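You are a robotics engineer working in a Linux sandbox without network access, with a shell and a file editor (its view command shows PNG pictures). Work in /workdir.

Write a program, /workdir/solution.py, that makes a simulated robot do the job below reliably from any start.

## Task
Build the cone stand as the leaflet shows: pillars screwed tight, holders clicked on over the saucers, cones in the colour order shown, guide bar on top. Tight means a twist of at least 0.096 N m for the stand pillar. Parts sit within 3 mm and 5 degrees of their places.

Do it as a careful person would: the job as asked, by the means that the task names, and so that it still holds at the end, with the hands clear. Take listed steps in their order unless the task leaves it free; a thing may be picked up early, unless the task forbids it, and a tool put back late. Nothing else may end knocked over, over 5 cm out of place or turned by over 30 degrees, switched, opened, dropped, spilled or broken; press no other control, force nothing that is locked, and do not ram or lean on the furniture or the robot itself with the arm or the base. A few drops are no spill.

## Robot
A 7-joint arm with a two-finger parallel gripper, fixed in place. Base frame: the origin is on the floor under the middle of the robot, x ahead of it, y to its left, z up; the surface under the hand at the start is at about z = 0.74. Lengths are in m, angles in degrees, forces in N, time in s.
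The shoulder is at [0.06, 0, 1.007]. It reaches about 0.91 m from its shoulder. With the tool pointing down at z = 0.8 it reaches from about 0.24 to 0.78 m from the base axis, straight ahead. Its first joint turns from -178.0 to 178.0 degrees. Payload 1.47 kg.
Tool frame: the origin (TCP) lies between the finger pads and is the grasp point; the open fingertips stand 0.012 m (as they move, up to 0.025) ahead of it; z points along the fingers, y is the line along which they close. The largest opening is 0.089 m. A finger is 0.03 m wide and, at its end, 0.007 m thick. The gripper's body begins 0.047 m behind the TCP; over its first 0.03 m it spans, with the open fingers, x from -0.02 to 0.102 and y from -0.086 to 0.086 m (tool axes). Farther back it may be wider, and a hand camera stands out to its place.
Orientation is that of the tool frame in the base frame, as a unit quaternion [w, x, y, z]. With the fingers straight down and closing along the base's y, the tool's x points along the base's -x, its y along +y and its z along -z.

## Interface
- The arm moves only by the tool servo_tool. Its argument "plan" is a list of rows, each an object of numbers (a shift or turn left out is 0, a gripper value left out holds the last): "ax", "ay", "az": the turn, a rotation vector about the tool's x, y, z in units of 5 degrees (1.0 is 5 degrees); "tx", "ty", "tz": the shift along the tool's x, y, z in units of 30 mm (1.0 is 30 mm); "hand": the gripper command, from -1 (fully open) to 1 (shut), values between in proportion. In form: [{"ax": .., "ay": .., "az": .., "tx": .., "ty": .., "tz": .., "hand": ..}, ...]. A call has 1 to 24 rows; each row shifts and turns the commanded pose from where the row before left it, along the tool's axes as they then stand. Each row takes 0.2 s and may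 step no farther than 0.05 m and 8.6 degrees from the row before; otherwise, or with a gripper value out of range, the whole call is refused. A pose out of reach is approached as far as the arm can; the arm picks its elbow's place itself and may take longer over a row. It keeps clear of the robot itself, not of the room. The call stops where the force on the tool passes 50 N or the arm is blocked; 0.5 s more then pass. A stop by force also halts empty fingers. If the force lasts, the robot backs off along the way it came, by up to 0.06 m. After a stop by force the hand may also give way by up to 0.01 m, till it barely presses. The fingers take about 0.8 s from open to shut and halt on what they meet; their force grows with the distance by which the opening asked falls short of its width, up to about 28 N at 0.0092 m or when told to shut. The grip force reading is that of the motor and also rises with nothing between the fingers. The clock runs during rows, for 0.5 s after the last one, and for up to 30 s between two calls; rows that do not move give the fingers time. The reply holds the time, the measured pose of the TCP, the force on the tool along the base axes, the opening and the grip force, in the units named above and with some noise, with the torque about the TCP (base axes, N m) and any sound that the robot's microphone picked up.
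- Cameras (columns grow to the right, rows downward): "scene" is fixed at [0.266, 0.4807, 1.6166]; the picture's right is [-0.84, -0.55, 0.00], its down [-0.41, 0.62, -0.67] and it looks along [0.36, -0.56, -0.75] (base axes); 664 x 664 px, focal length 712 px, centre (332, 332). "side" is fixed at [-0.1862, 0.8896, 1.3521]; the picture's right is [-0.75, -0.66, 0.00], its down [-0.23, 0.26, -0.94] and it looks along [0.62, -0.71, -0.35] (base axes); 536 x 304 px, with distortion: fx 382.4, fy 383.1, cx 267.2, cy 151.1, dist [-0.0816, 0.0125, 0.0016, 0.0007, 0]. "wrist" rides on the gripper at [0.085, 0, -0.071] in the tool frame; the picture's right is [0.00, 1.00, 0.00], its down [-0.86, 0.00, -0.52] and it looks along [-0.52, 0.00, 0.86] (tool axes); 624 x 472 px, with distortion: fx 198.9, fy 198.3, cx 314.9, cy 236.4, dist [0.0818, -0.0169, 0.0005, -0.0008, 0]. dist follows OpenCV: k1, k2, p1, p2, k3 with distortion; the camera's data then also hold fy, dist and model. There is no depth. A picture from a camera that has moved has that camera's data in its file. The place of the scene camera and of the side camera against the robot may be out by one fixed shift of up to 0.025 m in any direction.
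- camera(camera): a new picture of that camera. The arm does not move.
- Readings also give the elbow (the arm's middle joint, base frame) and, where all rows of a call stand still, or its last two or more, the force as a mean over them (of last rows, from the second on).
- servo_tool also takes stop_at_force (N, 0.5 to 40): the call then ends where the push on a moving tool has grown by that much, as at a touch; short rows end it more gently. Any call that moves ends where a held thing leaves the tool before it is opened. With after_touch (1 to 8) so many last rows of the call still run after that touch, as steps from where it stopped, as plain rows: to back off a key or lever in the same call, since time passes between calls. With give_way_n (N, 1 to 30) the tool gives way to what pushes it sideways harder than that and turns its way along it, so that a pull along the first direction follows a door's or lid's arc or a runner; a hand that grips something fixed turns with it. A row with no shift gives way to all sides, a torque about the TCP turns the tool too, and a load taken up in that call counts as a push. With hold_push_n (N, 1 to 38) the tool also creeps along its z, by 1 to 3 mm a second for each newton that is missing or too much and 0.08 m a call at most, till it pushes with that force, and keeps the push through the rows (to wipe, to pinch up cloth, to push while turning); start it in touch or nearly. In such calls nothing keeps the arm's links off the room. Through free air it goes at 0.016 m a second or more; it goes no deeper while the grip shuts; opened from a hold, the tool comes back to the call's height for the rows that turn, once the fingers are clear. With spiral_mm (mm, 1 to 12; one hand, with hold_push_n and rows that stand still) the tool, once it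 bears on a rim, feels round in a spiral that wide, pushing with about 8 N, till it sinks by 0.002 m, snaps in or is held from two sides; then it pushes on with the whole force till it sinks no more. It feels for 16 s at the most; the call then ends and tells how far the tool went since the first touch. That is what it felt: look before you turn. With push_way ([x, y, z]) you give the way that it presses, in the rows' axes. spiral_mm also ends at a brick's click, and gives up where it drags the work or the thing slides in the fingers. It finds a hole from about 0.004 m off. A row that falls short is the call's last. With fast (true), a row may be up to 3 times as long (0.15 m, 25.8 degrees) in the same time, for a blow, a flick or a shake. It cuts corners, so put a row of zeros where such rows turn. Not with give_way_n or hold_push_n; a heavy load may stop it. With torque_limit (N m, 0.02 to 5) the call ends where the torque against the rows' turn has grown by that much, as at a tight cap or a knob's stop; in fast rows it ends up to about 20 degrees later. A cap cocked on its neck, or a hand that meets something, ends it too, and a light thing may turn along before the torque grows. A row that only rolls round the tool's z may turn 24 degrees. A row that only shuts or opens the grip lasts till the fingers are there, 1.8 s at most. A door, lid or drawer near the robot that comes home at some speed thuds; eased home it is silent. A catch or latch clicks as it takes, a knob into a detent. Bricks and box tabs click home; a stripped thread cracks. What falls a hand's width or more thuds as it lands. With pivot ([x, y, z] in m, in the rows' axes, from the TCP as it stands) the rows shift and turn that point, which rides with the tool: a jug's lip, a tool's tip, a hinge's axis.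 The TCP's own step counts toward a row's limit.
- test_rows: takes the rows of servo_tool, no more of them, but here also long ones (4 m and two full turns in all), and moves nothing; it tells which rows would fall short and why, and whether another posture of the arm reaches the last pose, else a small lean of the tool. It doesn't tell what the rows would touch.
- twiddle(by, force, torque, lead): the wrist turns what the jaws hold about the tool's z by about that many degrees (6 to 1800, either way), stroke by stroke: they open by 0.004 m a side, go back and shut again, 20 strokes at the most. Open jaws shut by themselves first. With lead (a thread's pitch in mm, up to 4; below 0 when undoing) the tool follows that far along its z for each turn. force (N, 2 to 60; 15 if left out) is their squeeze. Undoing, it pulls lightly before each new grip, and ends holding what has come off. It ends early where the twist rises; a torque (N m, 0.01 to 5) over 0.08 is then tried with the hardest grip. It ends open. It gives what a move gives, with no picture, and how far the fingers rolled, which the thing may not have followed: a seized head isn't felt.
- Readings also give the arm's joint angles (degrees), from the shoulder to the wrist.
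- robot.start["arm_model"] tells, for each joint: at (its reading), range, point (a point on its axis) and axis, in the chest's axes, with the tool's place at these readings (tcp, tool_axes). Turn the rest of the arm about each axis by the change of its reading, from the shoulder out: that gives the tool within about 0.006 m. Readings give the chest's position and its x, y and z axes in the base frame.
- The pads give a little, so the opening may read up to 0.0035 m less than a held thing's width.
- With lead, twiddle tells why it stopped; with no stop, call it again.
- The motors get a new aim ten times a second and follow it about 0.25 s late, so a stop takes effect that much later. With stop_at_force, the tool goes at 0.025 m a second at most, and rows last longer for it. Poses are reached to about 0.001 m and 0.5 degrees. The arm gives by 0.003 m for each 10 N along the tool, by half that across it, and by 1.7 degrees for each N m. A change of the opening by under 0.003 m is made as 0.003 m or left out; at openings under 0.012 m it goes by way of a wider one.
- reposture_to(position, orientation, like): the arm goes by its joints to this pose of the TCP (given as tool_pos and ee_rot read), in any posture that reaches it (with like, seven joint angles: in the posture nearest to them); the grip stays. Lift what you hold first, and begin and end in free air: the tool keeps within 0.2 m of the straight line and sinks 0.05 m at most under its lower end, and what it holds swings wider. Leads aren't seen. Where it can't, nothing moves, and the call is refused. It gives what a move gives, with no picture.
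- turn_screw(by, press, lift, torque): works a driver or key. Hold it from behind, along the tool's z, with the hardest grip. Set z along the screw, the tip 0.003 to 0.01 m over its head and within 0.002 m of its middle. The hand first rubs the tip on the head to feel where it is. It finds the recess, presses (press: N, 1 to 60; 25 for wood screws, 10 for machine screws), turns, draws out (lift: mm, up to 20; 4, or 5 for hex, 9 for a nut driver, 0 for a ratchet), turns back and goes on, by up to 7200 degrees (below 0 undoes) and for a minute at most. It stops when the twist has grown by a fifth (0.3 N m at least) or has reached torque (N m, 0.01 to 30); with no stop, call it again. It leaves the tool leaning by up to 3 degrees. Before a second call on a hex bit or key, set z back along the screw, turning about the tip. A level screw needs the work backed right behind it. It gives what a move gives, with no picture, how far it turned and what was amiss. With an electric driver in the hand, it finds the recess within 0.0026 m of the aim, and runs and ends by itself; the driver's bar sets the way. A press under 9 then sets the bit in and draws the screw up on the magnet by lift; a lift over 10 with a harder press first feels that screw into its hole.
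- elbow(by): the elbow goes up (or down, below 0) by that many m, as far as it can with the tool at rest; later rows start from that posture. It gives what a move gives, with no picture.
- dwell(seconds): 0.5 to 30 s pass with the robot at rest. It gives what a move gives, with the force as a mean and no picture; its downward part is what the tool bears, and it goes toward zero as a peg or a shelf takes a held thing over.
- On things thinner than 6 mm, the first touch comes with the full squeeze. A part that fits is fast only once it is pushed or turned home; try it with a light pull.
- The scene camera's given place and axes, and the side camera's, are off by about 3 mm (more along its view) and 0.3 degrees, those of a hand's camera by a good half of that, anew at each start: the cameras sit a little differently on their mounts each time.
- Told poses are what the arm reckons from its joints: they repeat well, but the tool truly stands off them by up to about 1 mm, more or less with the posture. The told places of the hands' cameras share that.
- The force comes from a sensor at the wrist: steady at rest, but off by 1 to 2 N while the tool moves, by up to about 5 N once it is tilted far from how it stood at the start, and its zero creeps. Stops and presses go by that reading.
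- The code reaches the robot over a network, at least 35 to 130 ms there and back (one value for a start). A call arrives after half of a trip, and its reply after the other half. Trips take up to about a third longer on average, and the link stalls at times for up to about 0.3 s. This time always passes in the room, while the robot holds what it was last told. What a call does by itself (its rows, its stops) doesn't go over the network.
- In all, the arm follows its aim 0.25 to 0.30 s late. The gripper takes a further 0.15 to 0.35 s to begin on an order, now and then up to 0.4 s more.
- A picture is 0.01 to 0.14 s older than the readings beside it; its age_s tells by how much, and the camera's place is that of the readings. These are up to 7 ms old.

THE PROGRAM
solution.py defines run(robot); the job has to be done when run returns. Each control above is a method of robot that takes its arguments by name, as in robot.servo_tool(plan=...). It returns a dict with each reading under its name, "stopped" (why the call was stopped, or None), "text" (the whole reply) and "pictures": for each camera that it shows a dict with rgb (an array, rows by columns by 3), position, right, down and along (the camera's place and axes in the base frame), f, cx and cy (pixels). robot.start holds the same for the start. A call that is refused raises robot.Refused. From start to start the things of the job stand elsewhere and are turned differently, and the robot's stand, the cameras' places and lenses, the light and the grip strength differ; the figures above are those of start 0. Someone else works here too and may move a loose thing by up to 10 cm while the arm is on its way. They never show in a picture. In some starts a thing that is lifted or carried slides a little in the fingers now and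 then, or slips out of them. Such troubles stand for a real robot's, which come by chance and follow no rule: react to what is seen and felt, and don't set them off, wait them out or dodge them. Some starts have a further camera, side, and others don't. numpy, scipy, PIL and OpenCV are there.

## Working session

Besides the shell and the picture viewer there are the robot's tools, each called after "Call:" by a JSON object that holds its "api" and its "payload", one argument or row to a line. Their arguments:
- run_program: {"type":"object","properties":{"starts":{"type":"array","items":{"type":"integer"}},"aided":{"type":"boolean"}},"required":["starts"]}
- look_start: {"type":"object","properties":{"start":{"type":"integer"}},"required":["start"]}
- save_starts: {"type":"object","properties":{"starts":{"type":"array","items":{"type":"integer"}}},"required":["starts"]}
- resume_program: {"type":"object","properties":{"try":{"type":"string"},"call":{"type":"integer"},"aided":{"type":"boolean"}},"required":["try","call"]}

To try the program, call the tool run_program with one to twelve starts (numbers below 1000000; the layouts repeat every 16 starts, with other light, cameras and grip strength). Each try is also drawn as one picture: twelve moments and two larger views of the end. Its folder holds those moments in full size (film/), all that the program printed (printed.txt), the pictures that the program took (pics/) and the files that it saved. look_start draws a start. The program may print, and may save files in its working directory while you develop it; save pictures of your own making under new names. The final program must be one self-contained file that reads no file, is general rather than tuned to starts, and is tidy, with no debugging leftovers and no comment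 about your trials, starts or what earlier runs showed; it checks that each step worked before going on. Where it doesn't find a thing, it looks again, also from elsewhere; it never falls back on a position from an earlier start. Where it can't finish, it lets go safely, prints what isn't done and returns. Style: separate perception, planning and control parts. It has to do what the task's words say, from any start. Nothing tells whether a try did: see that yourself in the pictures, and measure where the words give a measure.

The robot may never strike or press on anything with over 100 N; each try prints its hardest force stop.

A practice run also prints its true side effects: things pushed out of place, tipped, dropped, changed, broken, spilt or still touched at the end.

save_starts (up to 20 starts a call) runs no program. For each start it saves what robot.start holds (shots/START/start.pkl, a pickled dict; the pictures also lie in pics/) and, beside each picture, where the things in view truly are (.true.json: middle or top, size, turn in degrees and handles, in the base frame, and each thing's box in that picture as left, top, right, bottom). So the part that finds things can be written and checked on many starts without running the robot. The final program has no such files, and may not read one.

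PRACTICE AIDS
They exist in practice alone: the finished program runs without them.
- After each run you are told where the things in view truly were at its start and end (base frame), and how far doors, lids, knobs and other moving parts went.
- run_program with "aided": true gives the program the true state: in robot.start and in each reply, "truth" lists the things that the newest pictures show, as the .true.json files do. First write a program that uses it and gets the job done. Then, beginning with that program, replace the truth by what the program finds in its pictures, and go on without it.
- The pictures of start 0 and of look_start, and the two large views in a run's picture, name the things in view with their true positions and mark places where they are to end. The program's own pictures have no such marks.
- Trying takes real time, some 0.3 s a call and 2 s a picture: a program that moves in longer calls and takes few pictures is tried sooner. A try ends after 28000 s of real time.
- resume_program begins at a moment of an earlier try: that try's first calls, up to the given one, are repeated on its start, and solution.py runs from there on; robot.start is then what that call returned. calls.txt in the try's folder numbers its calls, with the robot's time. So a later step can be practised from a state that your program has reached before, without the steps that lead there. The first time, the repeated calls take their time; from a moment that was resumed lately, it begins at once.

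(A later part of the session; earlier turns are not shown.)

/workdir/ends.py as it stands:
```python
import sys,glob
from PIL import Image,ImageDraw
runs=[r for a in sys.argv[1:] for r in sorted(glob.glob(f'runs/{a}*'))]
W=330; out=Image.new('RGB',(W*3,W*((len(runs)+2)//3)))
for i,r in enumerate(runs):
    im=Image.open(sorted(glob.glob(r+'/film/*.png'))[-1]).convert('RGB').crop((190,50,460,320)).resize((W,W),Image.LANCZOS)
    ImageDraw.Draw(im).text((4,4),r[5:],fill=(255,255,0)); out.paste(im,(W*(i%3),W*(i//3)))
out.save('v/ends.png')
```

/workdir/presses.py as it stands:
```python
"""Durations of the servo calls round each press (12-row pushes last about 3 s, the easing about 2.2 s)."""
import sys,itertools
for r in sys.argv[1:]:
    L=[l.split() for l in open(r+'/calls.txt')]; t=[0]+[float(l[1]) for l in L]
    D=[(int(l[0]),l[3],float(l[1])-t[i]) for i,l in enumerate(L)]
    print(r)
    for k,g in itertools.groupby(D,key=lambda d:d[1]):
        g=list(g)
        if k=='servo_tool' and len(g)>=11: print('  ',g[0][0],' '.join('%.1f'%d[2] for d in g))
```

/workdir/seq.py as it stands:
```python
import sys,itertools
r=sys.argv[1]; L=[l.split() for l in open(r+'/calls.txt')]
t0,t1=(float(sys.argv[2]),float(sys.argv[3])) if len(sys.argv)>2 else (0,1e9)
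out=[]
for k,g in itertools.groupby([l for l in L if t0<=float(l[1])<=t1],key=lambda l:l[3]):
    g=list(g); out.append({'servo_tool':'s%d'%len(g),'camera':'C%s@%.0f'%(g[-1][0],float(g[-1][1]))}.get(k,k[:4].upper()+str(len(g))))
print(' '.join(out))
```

View /workdir/v/pics.png

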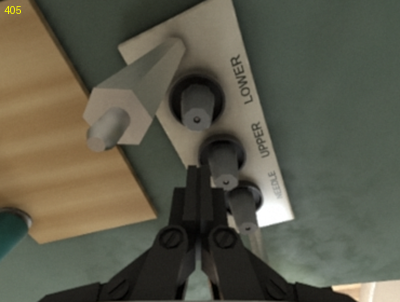

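Call:
{"api": "run_program", "payload": {
  "starts": [136,137,138,139,140,141]
}}

```text
start 136: the program ran to its end; ended at 1364 s after 597 calls; force stops 0; side effects: none; picture: runs/065_start136/film.png
truly, at the start (base frame, m): cone stand base middle [0.557, -0.019, 0.774], turned -88.0 degrees; cone saucer middle [0.529, 0.222, 0.755], turned 170.0 degrees; overlocker cone middle [0.744, 0.326, 0.799], turned -64.0 degrees; cone saucer middle [0.688, 0.154, 0.755], turned 1.0 degrees; overlocker cone middle [0.428, 0.403, 0.763], turned 33.0 degrees; cone saucer middle [0.709, 0.232, 0.755], turned -81.0 degrees; overlocker cone middle [0.617, 0.3, 0.799], turned 90.0 degrees; thread guide bar middle [0.617, -0.405, 0.761], turned 0.0 degrees; stand pillar middle [0.637, -0.335, 0.839], turned 90.0 degrees; stand pillar middle [0.717, -0.335, 0.839], turned 90.0 degrees; cone holder middle [0.592, -0.199, 0.755], turned 116.0 degrees; cone holder middle [0.504, -0.192, 0.755], turned 103.0 degrees; cone holder middle [0.565, -0.289, 0.764], turned 115.0 degrees; cone parts board middle [0.617, 0.25, 0.744], turned -90.0 degrees
truly, at the end (base frame, m): cone stand base middle [0.556, -0.019, 0.774], turned -88.0 degrees; cone saucer middle [0.558, 0.056, 0.762], turned -155.0 degrees; overlocker cone middle [0.559, 0.056, 0.81], turned -31.0 degrees; cone saucer middle [0.565, -0.094, 0.762], turned 34.0 degrees; overlocker cone middle [0.562, -0.019, 0.81], turned -14.0 degrees; cone saucer middle [0.561, -0.018, 0.762], turned -158.0 degrees; overlocker cone middle [0.564, -0.094, 0.81], turned -56.0 degrees; thread guide bar middle [0.562, -0.019, 0.925], turned -88.0 degrees; stand pillar middle [0.556, 0.109, 0.846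], turned 172.0 degrees; stand pillar middle [0.566, -0.147, 0.846], turned 81.0 degrees; cone holder middle [0.564, -0.094, 0.785], turned 150.0 degrees; cone holder middle [0.561, -0.019, 0.785], turned 163.0 degrees; cone holder middle [0.558, 0.056, 0.785], turned 152.0 degrees; cone stand leaflet middle [0.862, -0.039, 0.873], turned -90.0 degrees; cone parts board middle [0.617, 0.25, 0.744], turned -90.0 degrees
Setback: the part is held back.
Setback: a move was stopped: stopped in row 10: the held thing left the tool; the commanded pose is now the measured one.
Setback: a move was stopped: stopped in row 6: the held thing left the tool; the commanded pose is now the measured one.
The cone stand is built.

start 137: the program ran to its end; ended at 1446 s after 623 calls; force stops 0; side effects: none; picture: runs/065_start137/film.png
truly, at the start (base frame, m): cone stand base middle [0.681, -0.037, 0.774], turned -85.0 degrees; cone saucer middle [0.484, 0.176, 0.755], turned 108.0 degrees; overlocker cone middle [0.722, 0.335, 0.799], turned 69.0 degrees; cone saucer middle [0.609, 0.224, 0.755], turned 178.0 degrees; overlocker cone middle [0.389, 0.288, 0.763], turned -88.0 degrees; cone saucer middle [0.712, 0.2, 0.755], turned 90.0 degrees; overlocker cone middle [0.571, 0.345, 0.799], turned 26.0 degrees; thread guide bar middle [0.617, -0.405, 0.761], turned 0.0 degrees; stand pillar middle [0.637, -0.335, 0.839], turned 90.0 degrees; stand pillar middle [0.717, -0.335, 0.839], turned 90.0 degrees; cone holder middle [0.558, -0.281, 0.764], turned 36.0 degrees; cone holder middle [0.502, -0.176, 0.755], turned 49.0 degrees; cone holder middle [0.711, -0.244, 0.764], turned -4.0 degrees; cone parts board middle [0.617, 0.25, 0.744], turned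 -90.0 degrees; blue sample shorts middle [0.6, 0.493, 0.771], its own corners (two of the hem, then the upper outer ends) [[0.558, 0.453, 0.741], [0.685, 0.481, 0.742], [0.65, 0.53, 0.741], [0.514, 0.54, 0.741]], the middle of its top edge [0.603, 0.601, 0.744], 23% lying open
truly, at the end (base frame, m): cone stand base middle [0.682, -0.037, 0.774], turned -85.0 degrees; cone saucer middle [0.682, 0.038, 0.762], turned 135.0 degrees; overlocker cone middle [0.682, 0.039, 0.81], turned 108.0 degrees; cone saucer middle [0.687, -0.037, 0.762], turned 100.0 degrees; overlocker cone middle [0.688, -0.037, 0.81], turned -33.0 degrees; cone saucer middle [0.694, -0.112, 0.762], turned 59.0 degrees; overlocker cone middle [0.694, -0.111, 0.81], turned -140.0 degrees; thread guide bar middle [0.687, -0.036, 0.925], turned -85.0 degrees; stand pillar middle [0.698, -0.165, 0.846], turned -125.0 degrees; stand pillar middle [0.676, 0.091, 0.846], turned 99.0 degrees; cone holder middle [0.687, -0.037, 0.785], turned 111.0 degrees; cone holder middle [0.681, 0.038, 0.785], turned -50.0 degrees; cone holder middle [0.694, -0.112, 0.785], turned -144.0 degrees; cone stand leaflet middle [0.862, -0.04, 0.873], turned -90.0 degrees; cone parts board middle [0.617, 0.25, 0.744], turned -90.0 degrees
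Setback: a move was stopped: stopped in row 22: the held thing left the tool; the commanded pose is now the measured one.
Setback: a move was stopped: stopped in row 16: the held thing left the tool; the commanded pose is now the measured one.
Setback: a move was stopped: stopped in row 20: the held thing left the tool; the commanded pose is now the measured one.
Setback: the base is not where it was.
The cone stand is built.

start 138: the program ran to its end; ended at 1033 s after 446 calls; force stops 1, the hardest at 50 N; side effects: none; picture: runs/065_start138/film.png
truly, at the start (base frame, m): cone stand base middle [0.572, 0.097, 0.774], turned 4.0 degrees; cone saucer middle [0.491, 0.309, 0.755], turned -58.0 degrees; overlocker cone middle [0.736, 0.417, 0.799], turned 123.0 degrees; cone saucer middle [0.599, 0.285, 0.755], turned 93.0 degrees; overlocker cone middle [0.493, 0.42, 0.799], turned 82.0 degrees; cone saucer middle [0.697, 0.26, 0.755], turned 49.0 degrees; overlocker cone middle [0.598, 0.392, 0.799], turned -71.0 degrees; thread guide bar middle [0.62, -0.311, 0.761], turned 0.0 degrees; stand pillar middle [0.641, -0.241, 0.839], turned 90.0 degrees; stand pillar middle [0.721, -0.242, 0.839], turned 90.0 degrees; cone holder middle [0.529, -0.06, 0.755], turned -47.0 degrees; cone holder middle [0.587, -0.207, 0.764], turned -44.0 degrees; cone holder middle [0.672, -0.137, 0.764], turned 7.0 degrees
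truly, at the end (base frame, m): cone stand base middle [0.572, 0.097, 0.774], turned 4.0 degrees; cone saucer middle [0.648, 0.107, 0.762], turned -30.0 degrees; overlocker cone middle [0.498, 0.097, 0.81], turned -39.0 degrees; cone saucer middle [0.497, 0.097, 0.762], turned 100.0 degrees; overlocker cone middle [0.571, 0.102, 0.81], turned 57.0 degrees; cone saucer middle [0.571, 0.101, 0.762], turned 31.0 degrees; overlocker cone middle [0.648, 0.106, 0.81], turned -57.0 degrees; thread guide bar middle [0.571, 0.102, 0.925], turned 4.0 degrees; stand pillar middle [0.444, 0.093, 0.846], turned 111.0 degrees; stand pillar middle [0.7, 0.111, 0.846], turned 100.0 degrees; cone holder middle [0.497, 0.097, 0.785], turned -27.0 degrees; cone holder middle [0.572, 0.102, 0.785], turned -102.0 degrees; cone holder middle [0.647, 0.107, 0.785], turned 175.0 degrees; cone stand leaflet middle [0.867, 0.053, 0.873], turned -90.0 degrees; cone parts board middle [0.617, 0.35, 0.744], turned -90.0 degrees
Setback: the base is not where it was.
The cone stand is built.

start 139: the program ran to its end; ended at 1002 s after 431 calls; force stops 0; side effects: none; picture: runs/065_start139/film.png
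truly, at the start (base frame, m): cone stand base middle [0.589, 0.012, 0.774], turned -110.0 degrees; cone saucer middle [0.522, 0.25, 0.755], turned 90.0 degrees; overlocker cone middle [0.741, 0.334, 0.799], turned -41.0 degrees; cone saucer middle [0.617, 0.25, 0.755], turned 90.0 degrees; overlocker cone middle [0.522, 0.35, 0.799], turned 90.0 degrees; cone saucer middle [0.7, 0.224, 0.755], turned -108.0 degrees; overlocker cone middle [0.604, 0.322, 0.799], turned -84.0 degrees; thread guide bar middle [0.62, -0.365, 0.761], turned 0.0 degrees; stand pillar middle [0.64, -0.295, 0.839], turned 90.0 degrees; stand pillar middle [0.72, -0.296, 0.839], turned 90.0 degrees; cone holder middle [0.508, -0.28, 0.764], turned -75.0 degrees; cone holder middle [0.579, -0.229, 0.764], turned -161.0 degrees; cone holder middle [0.669, -0.247, 0.764], turned -62.0 degrees; cone parts board middle [0.617, 0.3, 0.744], turned -90.0 degrees; blue sample shorts middle [0.6, 0.543, 0.771], its own corners (two of the hem, then the upper outer ends) [[0.558, 0.503, 0.741], [0.685, 0.531, 0.742], [0.65, 0.58, 0.741], [0.514, 0.59, 0.741]], the middle of its top edge [0.603, 0.651, 0.744], 23% lying open
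truly, at the end (base frame, m): cone stand base middle [0.588, 0.012, 0.774], turned -110.0 degrees; cone saucer middle [0.593, 0.01, 0.762], turned 146.0 degrees; overlocker cone middle [0.62, 0.081, 0.81], turned -42.0 degrees; cone saucer middle [0.567, -0.061, 0.762], turned -59.0 degrees; overlocker cone middle [0.593, 0.011, 0.81], turned 78.0 degrees; cone saucer middle [0.618, 0.08, 0.762], turned -87.0 degrees; overlocker cone middle [0.566, -0.06, 0.81], turned 166.0 degrees; thread guide bar middle [0.594, 0.01, 0.925], turned 70.0 degrees; stand pillar middle [0.637, 0.13, 0.846], turned 161.0 degrees; stand pillar middle [0.549, -0.11, 0.846], turned 75.0 degrees; cone holder middle [0.619, 0.081, 0.785], turned -65.0 degrees; cone holder middle [0.593, 0.01, 0.785], turned -85.0 degrees; cone holder middle [0.568, -0.06, 0.785], turned -169.0 degrees; cone stand leaflet middle [0.868, -0.002, 0.873], turned -90.0 degrees
The cone stand is built.

start 140: the program ran to its end; ended at 1534 s after 853 calls; force stops 1, the hardest at 50 N; side effects: none; picture: runs/065_start140/film.png
truly, at the start (base frame, m): cone stand base middle [0.581, 0.082, 0.774], turned 168.0 degrees; cone saucer middle [0.489, 0.297, 0.755], turned -44.0 degrees; overlocker cone middle [0.728, 0.382, 0.799], turned -142.0 degrees; cone saucer middle [0.629, 0.292, 0.755], turned 121.0 degrees; overlocker cone middle [0.522, 0.4, 0.799], turned 90.0 degrees; cone saucer middle [0.712, 0.3, 0.755], turned 90.0 degrees; overlocker cone middle [0.617, 0.378, 0.799], turned -1.0 degrees; thread guide bar middle [0.617, -0.305, 0.761], turned 0.0 degrees; stand pillar middle [0.637, -0.235, 0.839], turned 90.0 degrees; stand pillar middle [0.717, -0.235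, 0.839], turned 90.0 degrees; cone holder middle [0.628, -0.149, 0.764], turned -88.0 degrees; cone holder middle [0.704, -0.178, 0.764], turned 143.0 degrees; cone holder middle [0.543, -0.253, 0.764], turned -72.0 degrees; cone parts board middle [0.617, 0.35, 0.744], turned -90.0 degrees
truly, at the end (base frame, m): cone stand base middle [0.581, 0.082, 0.774], turned 168.0 degrees; cone saucer middle [0.654, 0.063, 0.762], turned -46.0 degrees; overlocker cone middle [0.655, 0.062, 0.81], turned -138.0 degrees; cone saucer middle [0.58, 0.078, 0.762], turned 157.0 degrees; overlocker cone middle [0.582, 0.078, 0.81], turned 67.0 degrees; cone saucer middle [0.507, 0.092, 0.762], turned -171.0 degrees; overlocker cone middle [0.505, 0.092, 0.81], turned 102.0 degrees; thread guide bar middle [0.579, 0.078, 0.925], turned -12.0 degrees; stand pillar middle [0.705, 0.051, 0.846], turned 102.0 degrees; stand pillar middle [0.455, 0.103, 0.846], turned 114.0 degrees; cone holder middle [0.58, 0.077, 0.785], turned -20.0 degrees; cone holder middle [0.507, 0.093, 0.785], turned -125.0 degrees; cone holder middle [0.654, 0.062, 0.785], turned 151.0 degrees; cone stand leaflet middle [0.863, 0.061, 0.873], turned -90.0 degrees; cone parts board middle [0.617, 0.35, 0.744], turned -90.0 degrees
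Setback: a move was stopped: stopped in row 8: the held thing left the tool; the commanded pose is now the measured one.
Setback: a move was stopped: stopped in row 6: the held thing left the tool; the commanded pose is now the measured one.
Setback: the bar did not go on.
Setback: the bar did not go on.
Setback: the bar is not where it was.
Setback: the bar did not go on.
Setback: the bar did not go on.
The cone stand is built.

start 141: the program ran to its end; ended at 1217 s after 545 calls; force stops 0; side effects: none; picture: runs/065_start141/film.png
truly, at the start (base frame, m): cone stand base middle [0.572, -0.081, 0.774], turned -18.0 degrees; cone saucer middle [0.482, 0.112, 0.755], turned 66.0 degrees; overlocker cone middle [0.825, 0.255, 0.763], turned 66.0 degrees; cone saucer middle [0.603, 0.108, 0.755], turned 179.0 degrees; overlocker cone middle [0.488, 0.277, 0.799], turned 104.0 degrees; cone saucer middle [0.683, 0.134, 0.755], turned -85.0 degrees; overlocker cone middle [0.597, 0.252, 0.799], turned -125.0 degrees; thread guide bar middle [0.617, -0.455, 0.761], turned 0.0 degrees; stand pillar middle [0.637, -0.385, 0.839], turned 90.0 degrees; stand pillar middle [0.717, -0.385, 0.839], turned 90.0 degrees; cone holder middle [0.666, -0.333, 0.764], turned -118.0 degrees; cone holder middle [0.513, -0.17, 0.755], turned 136.0 degrees; cone holder middle [0.712, -0.224, 0.755], turned 40.0 degrees; cone parts board middle [0.608, 0.191, 0.744], turned -88.0 degrees
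truly, at the end (base frame, m): cone stand base middle [0.573, -0.081, 0.774], turned -18.0 degrees; cone saucer middle [0.504, -0.053, 0.762], turned 78.0 degrees; overlocker cone middle [0.503, -0.052, 0.81], turned 176.0 degrees; cone saucer middle [0.574, -0.076, 0.762], turned 165.0 degrees; overlocker cone middle [0.574, -0.076, 0.81], turned 69.0 degrees; cone saucer middle [0.645, -0.099, 0.762], turned -71.0 degrees; overlocker cone middle [0.647, -0.1, 0.81], turned 162.0 degrees; thread guide bar middle [0.574, -0.076, 0.925], turned -18.0 degrees; stand pillar middle [0.452, -0.037, 0.846], turned 153.0 degrees; stand pillar middle [0.696, -0.116, 0.846], turned 92.0 degrees; cone holder middle [0.574, -0.076, 0.785], turned 101.0 degrees; cone holder middle [0.503, -0.053, 0.785], turned -84.0 degrees; cone holder middle [0.645, -0.099, 0.785], turned 92.0 degrees; cone stand leaflet middle [0.862, -0.089, 0.873], turned -90.0 degrees; cone parts board middle [0.608, 0.191, 0.744], turned -88.0 degrees
Setback: a move was stopped: stopped in row 5: the held thing left the tool; the commanded pose is now the measured one.
Setback: a move was stopped: stopped in row 9: the held thing left the tool; the commanded pose is now the measured one.
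The cone stand is built.
```

```bash
cd /workdir && python ends.py 065 && python seq.py runs/065_start140 880 1540; python presses.py runs/065_start140 runs/065_start138 | cut -c1-220
```

```text
s2 C373@881 s3 C377@890 s3 C381@897 s1 C383@899 s6 C390@909 s4 C395@917 s1 C397@920 s1 C399@923 s1 C401@926 s1 C403@930 s1 C405@934 s2 C408@946 s1 C410@948 s3 C414@956 s4 C419@965 s1 C421@968 s1 C423@971 s1 C425@974 s1 C427@978 s1 C429@982 s2 C432@999 s1 C434@1001 s6 C441@1011 s1 C443@1015 s4 C448@1021 s74 C523@1100 s1 C525@1103 s81 C607@1192 s1 C609@1195 s7 C617@1206 s1 C619@1209 s1 C621@1211 s1 C623@1214 s1 C625@1218 s1 C627@1222 s2 C630@1237 s1 C632@1239 s2 C635@1245 s1 C637@1247 s1 C639@1250 s1 C641@1253 s1 C643@1257 s1 C645@1261 s2 C648@1274 s1 C650@1276 s3 C654@1284 s1 C656@1288 s1 C658@1291 s76 C735@1373 s1 C737@1376 s72 C810@1457 s4 C815@1463 s6 C822@1474 s1 C824@1476 s1 C826@1479 s1 C828@1482 s1 C830@1486 s1 C832@1490 s2 C835@1508 s1 C837@1509 s6 C844@1520 s1 C846@1523 s1 C848@1526 s3 C852@1532 s1
runs/065_start140
   37 1.1 0.8 0.7 0.8 3.6 1.0 0.8 0.8 4.1 1.2 1.1
   65 1.1 0.8 0.8 4.1 0.9 0.8 0.8 0.8 4.3 1.0 1.4 1.8 0.7 1.3
   196 2.8 1.2 1.4 1.4 3.1 0.8 1.9 2.9 3.0 3.0 2.2 1.7
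   240 2.6 1.0 1.3 1.0 0.8 0.8 0.8 1.3 1.0 0.7 0.8 0.8 1.1 1.0 0.7 0.8 0.8 2.6 1.1 1.4 1.4 1.5 0.8 0.8 0.8 1.7 3.0 3.0 3.0 2.9 2.2 1.8
   308 3.1 1.1 1.4 1.4 5.4 2.2 0.7 1.8 3.0 3.0 3.0 3.0 2.1 1.8
   449 1.2 0.8 0.7 1.7 1.0 0.8 1.6 1.0 0.7 0.8 1.5 1.0 0.7 1.6 1.0 0.8 1.4 0.9 0.8 0.8 0.8 1.6 1.0 0.7 0.8 0.8 1.5 1.0 0.8 1.7 1.0 0.7 1.6 0.9 0.8 0.8 1.4 1.0 0.8 0.8 1.5 0.9 0.8 1.4 1.0 0.8 0.8 1.5 1.0 0.8 1.5 1.0 0.8 1
   526 1.2 0.8 1.9 1.0 0.8 1.4 1.0 0.8 0.7 1.7 1.0 0.8 0.8 1.6 0.9 0.8 0.8 1.5 0.9 0.8 1.7 0.9 0.8 0.8 0.8 1.6 1.0 0.8 0.8 0.7 1.5 1.0 0.8 0.7 0.8 1.6 1.0 0.8 1.4 1.0 0.8 0.8 0.7 1.6 1.0 0.8 1.4 1.0 0.8 0.8 1.5 1.0 0.8 1
   659 2.2 0.9 1.4 1.0 0.8 0.8 0.8 1.6 0.9 0.8 1.4 1.0 0.8 1.6 1.0 0.7 1.5 1.0 0.8 0.8 1.5 1.0 0.8 0.8 0.7 1.5 1.0 0.8 0.8 0.8 1.4 1.0 0.8 0.8 0.8 1.5 0.9 0.8 1.7 1.0 0.7 1.6 1.0 0.7 1.5 1.0 0.8 0.7 0.8 1.5 1.0 0.8 0.7 0
   738 2.1 1.0 1.4 1.0 0.7 0.8 0.8 1.6 1.0 0.8 1.4 1.0 0.8 1.6 0.9 0.8 0.8 0.8 1.7 0.9 0.8 1.4 1.0 0.8 0.8 0.8 1.4 1.0 0.8 1.6 1.0 0.8 1.6 1.0 0.7 0.8 0.8 1.6 1.0 0.8 1.6 0.9 0.8 1.6 1.0 0.7 0.8 0.8 1.5 1.0 0.7 1.4 1.0 0
runs/065_start138
   63 1.2 3.8 1.0 0.9 3.6 1.1 0.8 4.5 1.2 1.2 1.9 0.8 1.3
   195 1.1 1.6 1.1 0.8 0.9 0.8 2.3 1.1 0.8 0.8 1.6 1.2 1.4 1.5 5.2 1.1 0.8 0.9 0.8 1.9 3.0 3.0 1.7 2.3 1.8
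   258 3.2 1.4 1.6 1.5 1.2 0.8 0.9 0.8 2.0 3.0 3.1 2.2 1.8
   344 1.0 0.8 2.9 1.3 1.4 1.4 2.0 0.9 0.8 0.9 1.9 3.0 3.0 3.1 2.3 1.8
```

View /workdir/v/ends.png

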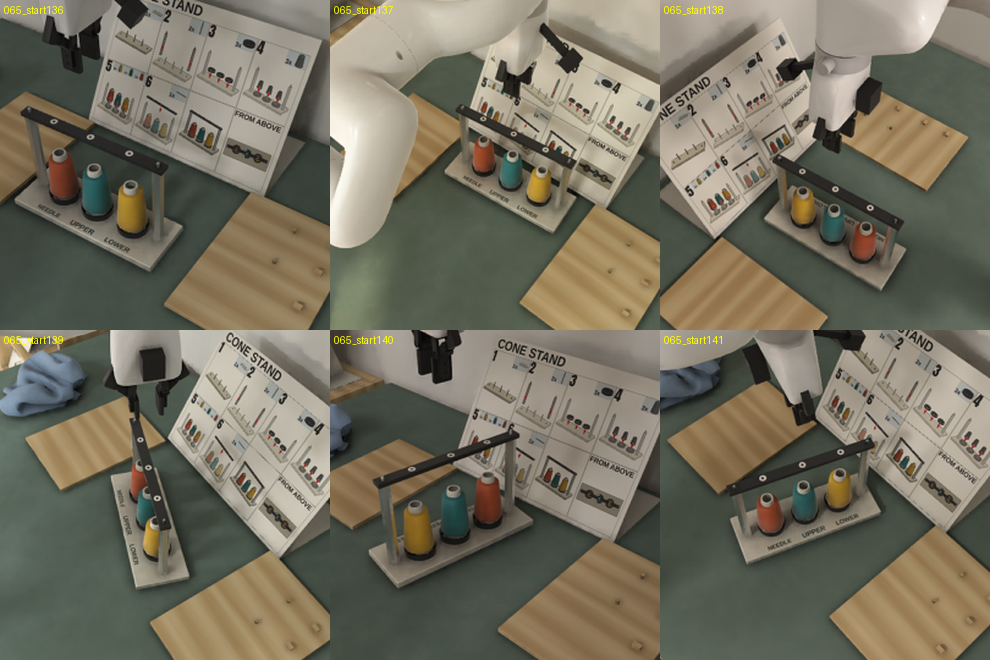

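```bash
cd /workdir && cmp solution.py final_v4.py && wc -l solution.py && cat runs/065_start140/printed.txt | head -60 && cat pics.py && ls runs/065_start140 && ls runs/065_start140/pics | tail -60
```

```text
2595 solution.py
Setback: a move was stopped: stopped in row 8: the held thing left the tool; the commanded pose is now the measured one.
Setback: a move was stopped: stopped in row 6: the held thing left the tool; the commanded pose is now the measured one.
Setback: the bar did not go on.
Setback: the bar did not go on.
Setback: the bar is not where it was.
Setback: the bar did not go on.
Setback: the bar did not go on.
The cone stand is built.
"""python pics.py run call call ... [crop x0 y0 x1 y1]: montage of the wrist pictures of those camera calls"""
import sys,glob
from PIL import Image,ImageDraw
r=sys.argv[1]; a=sys.argv[2:]; crop=None
if 'crop' in a: k=a.index('crop'); crop=tuple(map(int,a[k+1:])); a=a[:k]
cams=[int(l.split()[0]) for l in open(r+'/calls.txt') if l.split()[3]=='camera']
P=[p for p in sorted(glob.glob(r+'/pics/*_wrist.png'),key=lambda p:int(p.split('/')[-1].split('_')[0]))]
P=P[len(P)-len(cams):]
W,H=400,302
if crop: H=int(W*(crop[3]-crop[1])/(crop[2]-crop[0]))
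out=Image.new('RGB',(W*min(3,len(a)),H*((len(a)+2)//3)))
for i,c in enumerate(a):
    im=Image.open(P[cams.index(int(c))]).convert('RGB')
    if crop: im=im.crop(crop)
    im=im.resize((W,H),Image.LANCZOS); ImageDraw.Draw(im).text((4,4),c,fill=(255,255,0)); out.paste(im,(W*(i%3),H*(i//3)))
out.save('v/pics.png'); print(len(cams),len(glob.glob(r+'/pics/*_wrist.png')))
calls.txt
film
film.png
pics
printed.txt
solution.py
668_wrist.json
668_wrist.png
672_wrist.json
672_wrist.png
674_wrist.json
674_wrist.png
677_wrist.json
677_wrist.png
679_wrist.json
679_wrist.png
681_wrist.json
681_wrist.png
683_wrist.json
683_wrist.png
685_wrist.json
685_wrist.png
687_wrist.json
687_wrist.png
690_wrist.json
690_wrist.png
692_wrist.json
692_wrist.png
696_wrist.json
696_wrist.png
698_wrist.json
698_wrist.png
700_wrist.json
700_wrist.png
779_wrist.json
779_wrist.png
781_wrist.json
781_wrist.png
855_wrist.json
855_wrist.png
860_wrist.json
860_wrist.png
867_wrist.json
867_wrist.png
869_wrist.json
869_wrist.png
871_wrist.json
871_wrist.png
873_wrist.json
873_wrist.png
875_wrist.json
875_wrist.png
877_wrist.json
877_wrist.png
880_wrist.json
880_wrist.png
882_wrist.json
882_wrist.png
890_wrist.json
890_wrist.png
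892_wrist.json
892_wrist.png
894_wrist.json
894_wrist.png
898_wrist.json
898_wrist.png
```

```bash
cd /workdir && wc -l src/*.py && grep -n "bar" src/g_job.py src/f_*.py | head -80
```

```text
   143 src/a_geometry.py
   141 src/b_kit.py
   129 src/c_robot.py
   924 src/d_perception.py
   592 src/e_planning.py
   187 src/f_control.py
   467 src/g_job.py
  2583 total
src/g_job.py:403:                 [("bar", SPINDLES[1])]]
```

```bash
cd /workdir && cat src/g_job.py
```

```text
# ======================================================================================
# The job
# ======================================================================================

SURVEY = [(0.40, azimuth, 1.02, 25) for azimuth in (-35, 0, 35)]  # radius, azimuth, height, lean
SURVEY += [(0.66, azimuth, 1.0, 18) for azimuth in (35, 0, -35)]
STRAIGHT_WRIST = [(0.55, 1.15, 40), (0.6, 1.15, 55), (0.62, 1.3, 70)]  # radius, height, lean
TIGHT_TORQUE = 0.13
LEAST_TURN = 720.0  # a pillar that stops sooner has jammed on its thread
LEAD_INS = {"pillar": 0.005, "holder": 0.030}  # how far over their seats they stand till fastened
PIN_PECKS, STUD_PECKS = lattice(0.0016, 0.0033), lattice(0.0011, 0.0023)  # where a hole is felt for
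PECK_HEIGHT = 0.007
LIGHT_TOUCH = (1.5, 0.0006)  # force and stride of a touch that leaves a held part as it hangs
MOST_TROUBLES, MOST_MOVES = 30, 120
MOST_FAILURES = 6  # with one part in the hand


def survey_pose(radius, azimuth, height, lean, aside=0):
    return around_shoulder(radius, azimuth + aside, height) @ pointing(0, lean)


def free_pose(tool):
    """A pose high over the table, on the side where the tool is."""
    return survey_pose(0.42, np.clip(bearing(tool[:3, 3] - SHOULDER), -35, 35), 1.06, 0)


def is_at(part, place):
    return distance(part.pose, place) < 0.003 and part.tilt < 6


class Builder:
    def __init__(self, robot):
        self.arm, self.scene = Arm(robot), Scene()
        self.planner = Planner(self.scene, Chain(robot.start, self.arm.tool))
        self.asides = itertools.cycle((0, 10, -10))
        self.colours = None
        self.move = None  # the one under way
        self.stale = False  # whether the table has to be looked over again
        self.unfastened = None  # a part that stands on the base, yet to be screwed or pressed home
        self.turned = 0.0  # how far that part has been screwed
        self.dead_ends = 0  # how often no move was found

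    # ----- looking and travelling -----

    def has_lost_grip(self):
        return self.scene.held and self.arm.opening < self.move.grip.width - 0.008

    def check_grip(self):
        if self.has_lost_grip():
            raise Trouble(f"the {self.scene.held.kind.name} has slipped")

    def look(self):
        self.check_grip()
        view = self.arm.view()
        if self.scene.held:
            self.scene.track_held(view)
            view.leave_out(self.scene.held)
        return view

    def watch(self):
        """A new view, which must agree with what is known of the loose parts."""
        view = self.look()
        if part := self.scene.moved_part(view):
            raise Moved(f"the {part.kind.name} has left its place")
        return view

    def watch_base(self, earlier=()):
        view = self.watch()
        if not self.scene.track_base([*earlier, view]):
            raise Moved("the base is not where it was")
        return view

    def travel(self, goal):
        legs = self.planner.route(self.arm.tool, goal, self.arm.opening, self.arm.joints)
        if legs is None:
            raise Trouble("there is no clear way for the hand")
        self.arm.traverse([tool for leg in legs for tool in leg + leg[-1:]])

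    def untwist(self):
        """Brings the arm back to its plain posture, high over the table."""
        arm = self.arm
        if not arm.is_twisted():
            return
        free = shift(z=0.08 if self.scene.held else 0.0) @ free_pose(arm.tool)
        try:
            self.travel(lifted(arm.tool, free[2, 3]) if arm.is_flipped() else free)
        except Trouble:
            self.check_grip()
        arm.climb(free[2, 3] - 0.02)
        if not arm.reposture(free):
            azimuth = bearing(free[:3, 3] - SHOULDER)
            if any(arm.reposture(survey_pose(radius, azimuth, *rest))
                   for radius, *rest in STRAIGHT_WRIST):
                arm.reposture(free)

    def survey(self):
        """Views of the whole table, from other places than the last time."""
        views, aside = [], next(self.asides)
        for place in SURVEY[:3 if self.scene.held else 6]:
            self.travel(survey_pose(*place, aside))
            views.append(self.look())
        return views

    def base_views(self):
        views = []
        for heading in (-90, 0, 90):
            place = shift(*self.scene.one("base").middle[:2], 1.0)
            self.travel(place @ pointing(heading, 10) @ shift(-0.02))
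            views.append(self.look())
        return views

    def explore(self):
        """Finds all things, calibrates the camera on them and reads the leaflet."""
        scene, views = self.scene, []
        self.arm.reposture(free_pose(self.arm.tool))
        for _ in range(3):
            views = views[-9:] + self.survey()
            scene.take_stock(views)
            base, leaflet = scene.one("base"), scene.one("leaflet")
            if base and leaflet:
                views += self.base_views()
                scene.calibrate(views)
                scene.take_stock(views)
                self.colours = read_colour_order(leaflet, views) or self.colours
            if self.colours and not scene.missing():
                break
        if not self.colours:
            raise Trouble("the base was not found, or the leaflet could not be read")

    # ----- handling one part -----

    def close_in(self, move):
        """Brings the open hand over a part, looking at it twice; returns the pose to grasp it in."""
        part, arm = move.part, self.arm
        self.untwist()
        arm.open_to(move.opening)
        views, tool = [], move.pick
        for height in (0.11, 0.04):
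            hover = lifted(tool, tool[2, 3] + height)
            with self.planner.attempt(tool):
                if views:
                    arm.move([hover], 0.015)
                else:
                    self.travel(hover)
            views.append(self.watch())
            if not self.scene.refine(part, views):
                raise Moved(f"the {part.kind.name} is not where it was")
            tool = spun_like(part, move.pick @ move.grip.in_tool) @ inverse(move.grip.in_tool)
        return tool, views

    def pick(self, move, seats):
        """Takes a part, unless a close look shows it the other way round, or already on a seat."""
        part, arm = move.part, self.arm
        tool, views = self.close_in(move)
        if self.scene.tell_ends(part, views):
            return
        for name, seat in seats:
            seated = self.scene.one("base").pose @ seat
            if name == part.kind.name and name not in LEAD_INS and is_at(part, seated):
                part.seat = seat
                return
        with self.planner.attempt(tool):
            if arm.descend(tool) > 0.003:
                raise Trouble(f"the hand met something on its way to the {part.kind.name}")
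            arm.shut()
            if abs(arm.opening - move.grip.width) > 0.005:
                arm.open_to(max(move.opening, arm.opening + 0.01))
                raise Trouble(f"the fingers did not get the {part.kind.name}")
        part.pose = move.origin = tool @ move.grip.in_tool
        self.move = move
        self.scene.grasp(part, arm.tool)
        arm.lift(0.04)
        self.look()

    def release(self, play):
        self.check_grip()
        self.arm.open_to(self.arm.opening + play)
        self.scene.release(self.arm.tool)

    def bring_over(self, move, height):
        """Carries the held part to just over that height above its goal; returns the goal."""
        arm, views = self.arm, []
        for stage in range(3):
            goal = self.planner.goal_of(move, arm.tool if stage else None)
            if goal is None:
                raise Trouble(f"there is no room to put the {move.part.kind.name} down as it is held")
            tool = goal @ inverse(self.scene.in_tool)
            hover = lifted(tool, tool[2, 3] + height + (0.008 if stage else 0.035))
            if stage == 0 or angle_between(hover[:3, 0], arm.tool[:3, 0]) > 12:
                self.travel(hover)
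            elif stage == 1 and (left := arm.lower(hover)) > 0.002:
                self.scene.note_sag(arm.tool, left + 0.008)
                arm.lift(0.008)
            else:
                arm.align(hover)
            if stage < 2:
                views.append(self.watch() if move.goals else self.watch_base(views))
        return goal

    def set_down(self, move):
        part, goal = move.part, self.bring_over(move, 0.0)
        if self.arm.lower(shift(z=-0.008) @ goal @ inverse(self.scene.in_tool), 3.0) > 0.016:
            raise Moved(f"the {part.kind.name} met something on its way down")
        self.release(0.018)
        part.pose, part.slack = goal, FLAT
        self.arm.rise(0.06)
        self.stale = part.tilt > 3 or move.failures > 0  # it may topple or roll

    def thread_on(self, seated, entry, lead_in):
        """Lowers the held part along its pin, whose tip meets it at entry over its seated pose."""
        goal = shift(z=-0.003) @ seated @ inverse(self.scene.in_tool)
        on_pin = 0.003 + (entry + lead_in) / 2
        left = self.arm.lower(goal)
        for count, offset in enumerate(PIN_PECKS):
            self.check_grip()
            if left < lead_in + 0.008 or (left < on_pin and count >= 2):
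                break
            self.arm.lift(PECK_HEIGHT)
            left = self.arm.descend(pose(offset) @ goal)
        return left < on_pin

    def find_stud(self, seated):
        """Pecks about with the held pillar till it sinks deeper than where it met the stud's top."""
        arm, scene, goal = self.arm, self.scene, shift(z=-0.003) @ seated
        top = arm.descend(goal @ inverse(scene.in_tool) @ shift(y=0.004), *LIGHT_TOUCH)
        sag = top - (STUD_TOP - BASE_TOP + 0.003)
        if sag < -0.005:
            return False
        if abs(sag) > 0.0015:
            scene.note_sag(arm.tool, sag)
            top -= sag
        for offset in STUD_PECKS:
            arm.lift(PECK_HEIGHT)
            self.check_grip()
            tool = pose(offset) @ goal @ inverse(scene.in_tool)
            if abs(top - arm.descend(tool, *LIGHT_TOUCH)) < 0.0007:
                continue  # still on the top, where a firm push would swing it between the pads
            sunk = top - arm.lower(tool)
            if abs(sunk) > 0.003:  # if it is higher, it has slid; if much deeper, it is beside the stud
                return 0 < sunk < 0.0075
            top -= min(sunk, 0)
        return False

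    def mount(self, move):
        part, base, name = move.part, self.scene.one("base"), family(move.part.kind)
        entry, lead_in = ENTRY_HEIGHTS[name] - move.seat[2, 3], LEAD_INS.get(name, 0.0)
        goal = self.bring_over(move, entry)
        if not (self.find_stud(goal) if name == "pillar" else self.thread_on(goal, entry, lead_in)):
            raise Trouble(f"the {part.kind.name} did not go on")
        self.release(0.022 if name == "pillar" else 0.012)
        if not part.kind.round:
            move.seat = inverse(base.pose) @ goal
        if lead_in:
            self.note_unfastened(move)
        else:
            self.arm.rise(0.07)
            if not self.scene.confirm_seated(part, move.seat, self.watch_base()):
                raise Trouble(f"the {part.kind.name} is not seen on its seat")
            part.seat = move.seat
            self.scene.follow_base()

    def note_unfastened(self, move):
        move.part.seat = move.seat @ shift(z=LEAD_INS[move.part.kind.name])
        self.unfastened, self.turned = move.part, 0.0
        self.scene.follow_base()

    def fasten(self, part):
        home = self.screw_tight(part) if part.kind.name == "pillar" else self.click_home(part)
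        part.seat, self.unfastened = self.move.seat if home else None, None
        self.scene.follow_base()
        if not home:
            raise Trouble(f"the {part.kind.name} could not be fastened")
        self.arm.rise(0.07)
        self.watch_base()

    def screw_tight(self, pillar):
        """Turns a pillar down by its head till the torque rises; False if it never does."""
        arm = self.arm
        if distance(arm.tool, self.planner.screwing_pose(pillar)) > 0.005 or not arm.is_set_to_roll():
            arm.rise(0.07)
            arm.open_to(0.04)
            self.travel(shift(z=0.06) @ self.planner.screwing_pose(pillar))
            self.watch_base()
            if arm.descend(self.planner.screwing_pose(pillar)) > 0.003:
                raise Trouble("the hand met something on its way to the pillar")
        for _ in range(5):
            angle, tight = arm.screw(1800, TIGHT_TORQUE)
            self.turned += angle
            if tight and self.turned > LEAST_TURN:
                return True
            if tight:
                arm.screw(-self.turned - 120, 2 * TIGHT_TORQUE)
                self.turned = 0.0
            elif not angle:
                break
        return False

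    def click_home(self, holder):
        """Presses a holder down with the shut fingertips; False if it is not on its spindle."""
        arm, base = self.arm, self.scene.one("base")
        arm.rise(0.04)
        arm.shut()
        tool = self.planner.press_pose(base.pose @ self.move.seat, holder)
        if tool is None:
            raise Trouble("there is no room to press the holder")
        self.travel(shift(z=0.045) @ tool)
        arm.align(shift(z=0.04) @ tool)
        arm.lower(shift(z=-0.002) @ tool)
        if arm.tool[2, 3] > tool[2, 3] + 0.003:
            snapped = arm.press()
            if arm.tool[2, 3] > tool[2, 3] + 0.003:
                raise Trouble("the holder does not go home")
            if snapped:
                return True
        arm.rise(0.07)
        return self.scene.confirm_seated(holder, self.move.seat, self.look())

    # ----- when things go wrong -----

    def let_go(self):
        """Frees the hand; what it may still hold is first lowered onto whatever lies under it."""
        arm = self.arm
        arm.shut()
        if arm.opening > 0.002:
            arm.lower(shift(z=TABLE + 0.02 - arm.tool[2, 3]) @ arm.tool, 2.0)
            arm.open_to(arm.opening + 0.025)
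        self.scene.release(arm.tool)

    def shove_free(self, parts):
        """Moves a part that cannot be gripped a little way, with the shut fingertips."""
        arm, shoves = self.arm, list(filter(None, map(self.planner.plan_shove, parts)))
        if not shoves:
            return
        _, part, tool, way = min(shoves, key=lambda shove: shove.cost)
        self.planner.setbacks.append(tool)
        self.untwist()
        arm.shut()
        self.travel(lifted(tool, tool[2, 3] + 0.06))
        before = part.middle
        if self.scene.refine(part, [self.watch()]):
            tool = pose(part.middle - before) @ tool
            arm.align(shift(z=0.02) @ tool)
            if arm.lower(tool) < 0.01:
                arm.shove(way)

    def leave_caught(self):
        """Lets go of a part that cannot be lifted; if it has taken hold on a pin, it stays there."""
        part, base = self.scene.held, self.scene.one("base")
        self.release(0.02)
        for name, seat in self.open_steps()[0]:
            if name in LEAD_INS and np.linalg.norm((part.pose - base.pose @ seat)[:2, 3]) < 0.01:
                self.move.seat = seat
                self.note_unfastened(self.move)

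    def recover(self, trouble):
        """Gets the hand clear; looks the table over again, unless a held part only needs a new try."""
        arm, scene, move = self.arm, self.scene, self.move
        if isinstance(trouble, Caught) and not self.has_lost_grip():
            self.leave_caught()
        if scene.held and not self.has_lost_grip():
            arm.lift(0.05)
        if self.has_lost_grip() or (scene.held and move.failures >= MOST_FAILURES):
            self.let_go()
        if not scene.held:
            arm.follow([lifted(arm.tool, arm.tool[2, 3] + 0.07)], 0.012)
        self.untwist()
        if self.stale or isinstance(trouble, Moved) or not scene.held:
            self.look_over()
        if scene.held:
            self.planner.setbacks.append(move.pick)
            move.failures += 1
            move.goals = self.planner.goals_after_failure(move)

    def look_over(self):
        """Finds the loose things anew; a part that fell may also have landed on its pin."""
        self.stale, base = True, self.scene.one("base")
        hints = [Thing(KINDS[name], base.pose @ seat @ shift(z=LEAD_INS.get(name, 0.0)))
                 for name, seat in self.open_steps()[0] if not self.unfastened]
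        views = self.survey()
        self.scene.take_stock(views, hints)
        if self.scene.missing() and not self.scene.held:
            self.scene.take_stock(views + self.survey() + self.base_views(), hints)
        self.stale = False

    def give_up(self):
        """Puts down what the hand holds, and takes the hand clear."""
        arm = self.arm
        if self.scene.held:
            try:
                self.move.goals = self.planner.any_goals(self.scene.held)
                self.set_down(self.move)
            except Trouble:
                self.let_go()
        arm.follow([lifted(arm.tool, max(arm.tool[2, 3], 1.0))], 0.012)

    # ----- the steps -----

    def steps(self):
        """The leaflet's steps, each a list of (kind of part, its seat in the frame of the base)."""
        steps = [[("pillar", at) for at in STUDS], [("saucer", at) for at in SPINDLES],
                 [("holder", at) for at in SPINDLES],
                 [(colour + " cone", at) for colour, at in zip(self.colours, SPINDLES)],
                 [("bar", SPINDLES[1])]]
        return [[(name, shift(*at, SEAT_HEIGHTS[family(KINDS[name])])) for name, at in step]
                for step in steps]

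    def open_steps(self):
        """The steps that are not done yet, with the seats that are still empty."""
        steps = [[(name, seat) for name, seat in step
                  if not any(distance(part.seat, seat) < 0.001 for part in self.scene.mounted(name))]
                 for step in self.steps()]
        return [step for step in steps if step]

    def advance(self, seats):
        """Makes the easiest move towards filling one of the seats."""
        if not (self.scene.held or self.unfastened):
            parts = [part for name in dict(seats) for part in self.scene.loose(name)]
            moves = [self.planner.plan(part, [seat for name, seat in seats if name == part.kind.name])
                     for part in parts]
            if not any(moves):
                self.dead_ends += 1
                if self.dead_ends > 1:
                    self.shove_free(parts)
                raise Trouble("no part for the next step is found within reach")
            self.pick(min(filter(None, moves), key=lambda move: move.cost), seats)
        if self.scene.held:
            (self.set_down if self.move.goals else self.mount)(self.move)
        if self.unfastened:
            self.fasten(self.unfastened)

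    def build(self):
        self.explore()
        troubles, trouble = 0, None
        for _ in range(MOST_MOVES):
            if not self.open_steps():
                self.arm.follow([lifted(self.arm.tool, self.arm.tool[2, 3] + 0.08)], 0.02)
                return
            try:
                if trouble:
                    self.recover(trouble)
                elif self.stale:
                    self.look_over()
                else:
                    self.advance(self.open_steps()[0])
                trouble = None
            except Trouble as new_trouble:
                troubles, trouble = troubles + 1, new_trouble
                print(f"Setback: {trouble}.")
                if troubles > MOST_TROUBLES:
                    raise
        raise Trouble("it takes too many moves")

    def undone(self):
        if not self.colours:
            return ["all parts"]
        return [name for step in self.open_steps() for name, _ in step]


def run(robot):
    builder = Builder(robot)
    try:
        builder.build()
    except (Trouble, robot.Refused) as reason:
        builder.give_up()
        print(f"Stopped: {reason}. Not mounted: {', '.join(builder.undone()) or 'nothing'}.")
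    else:
        print("The cone stand is built.")
```

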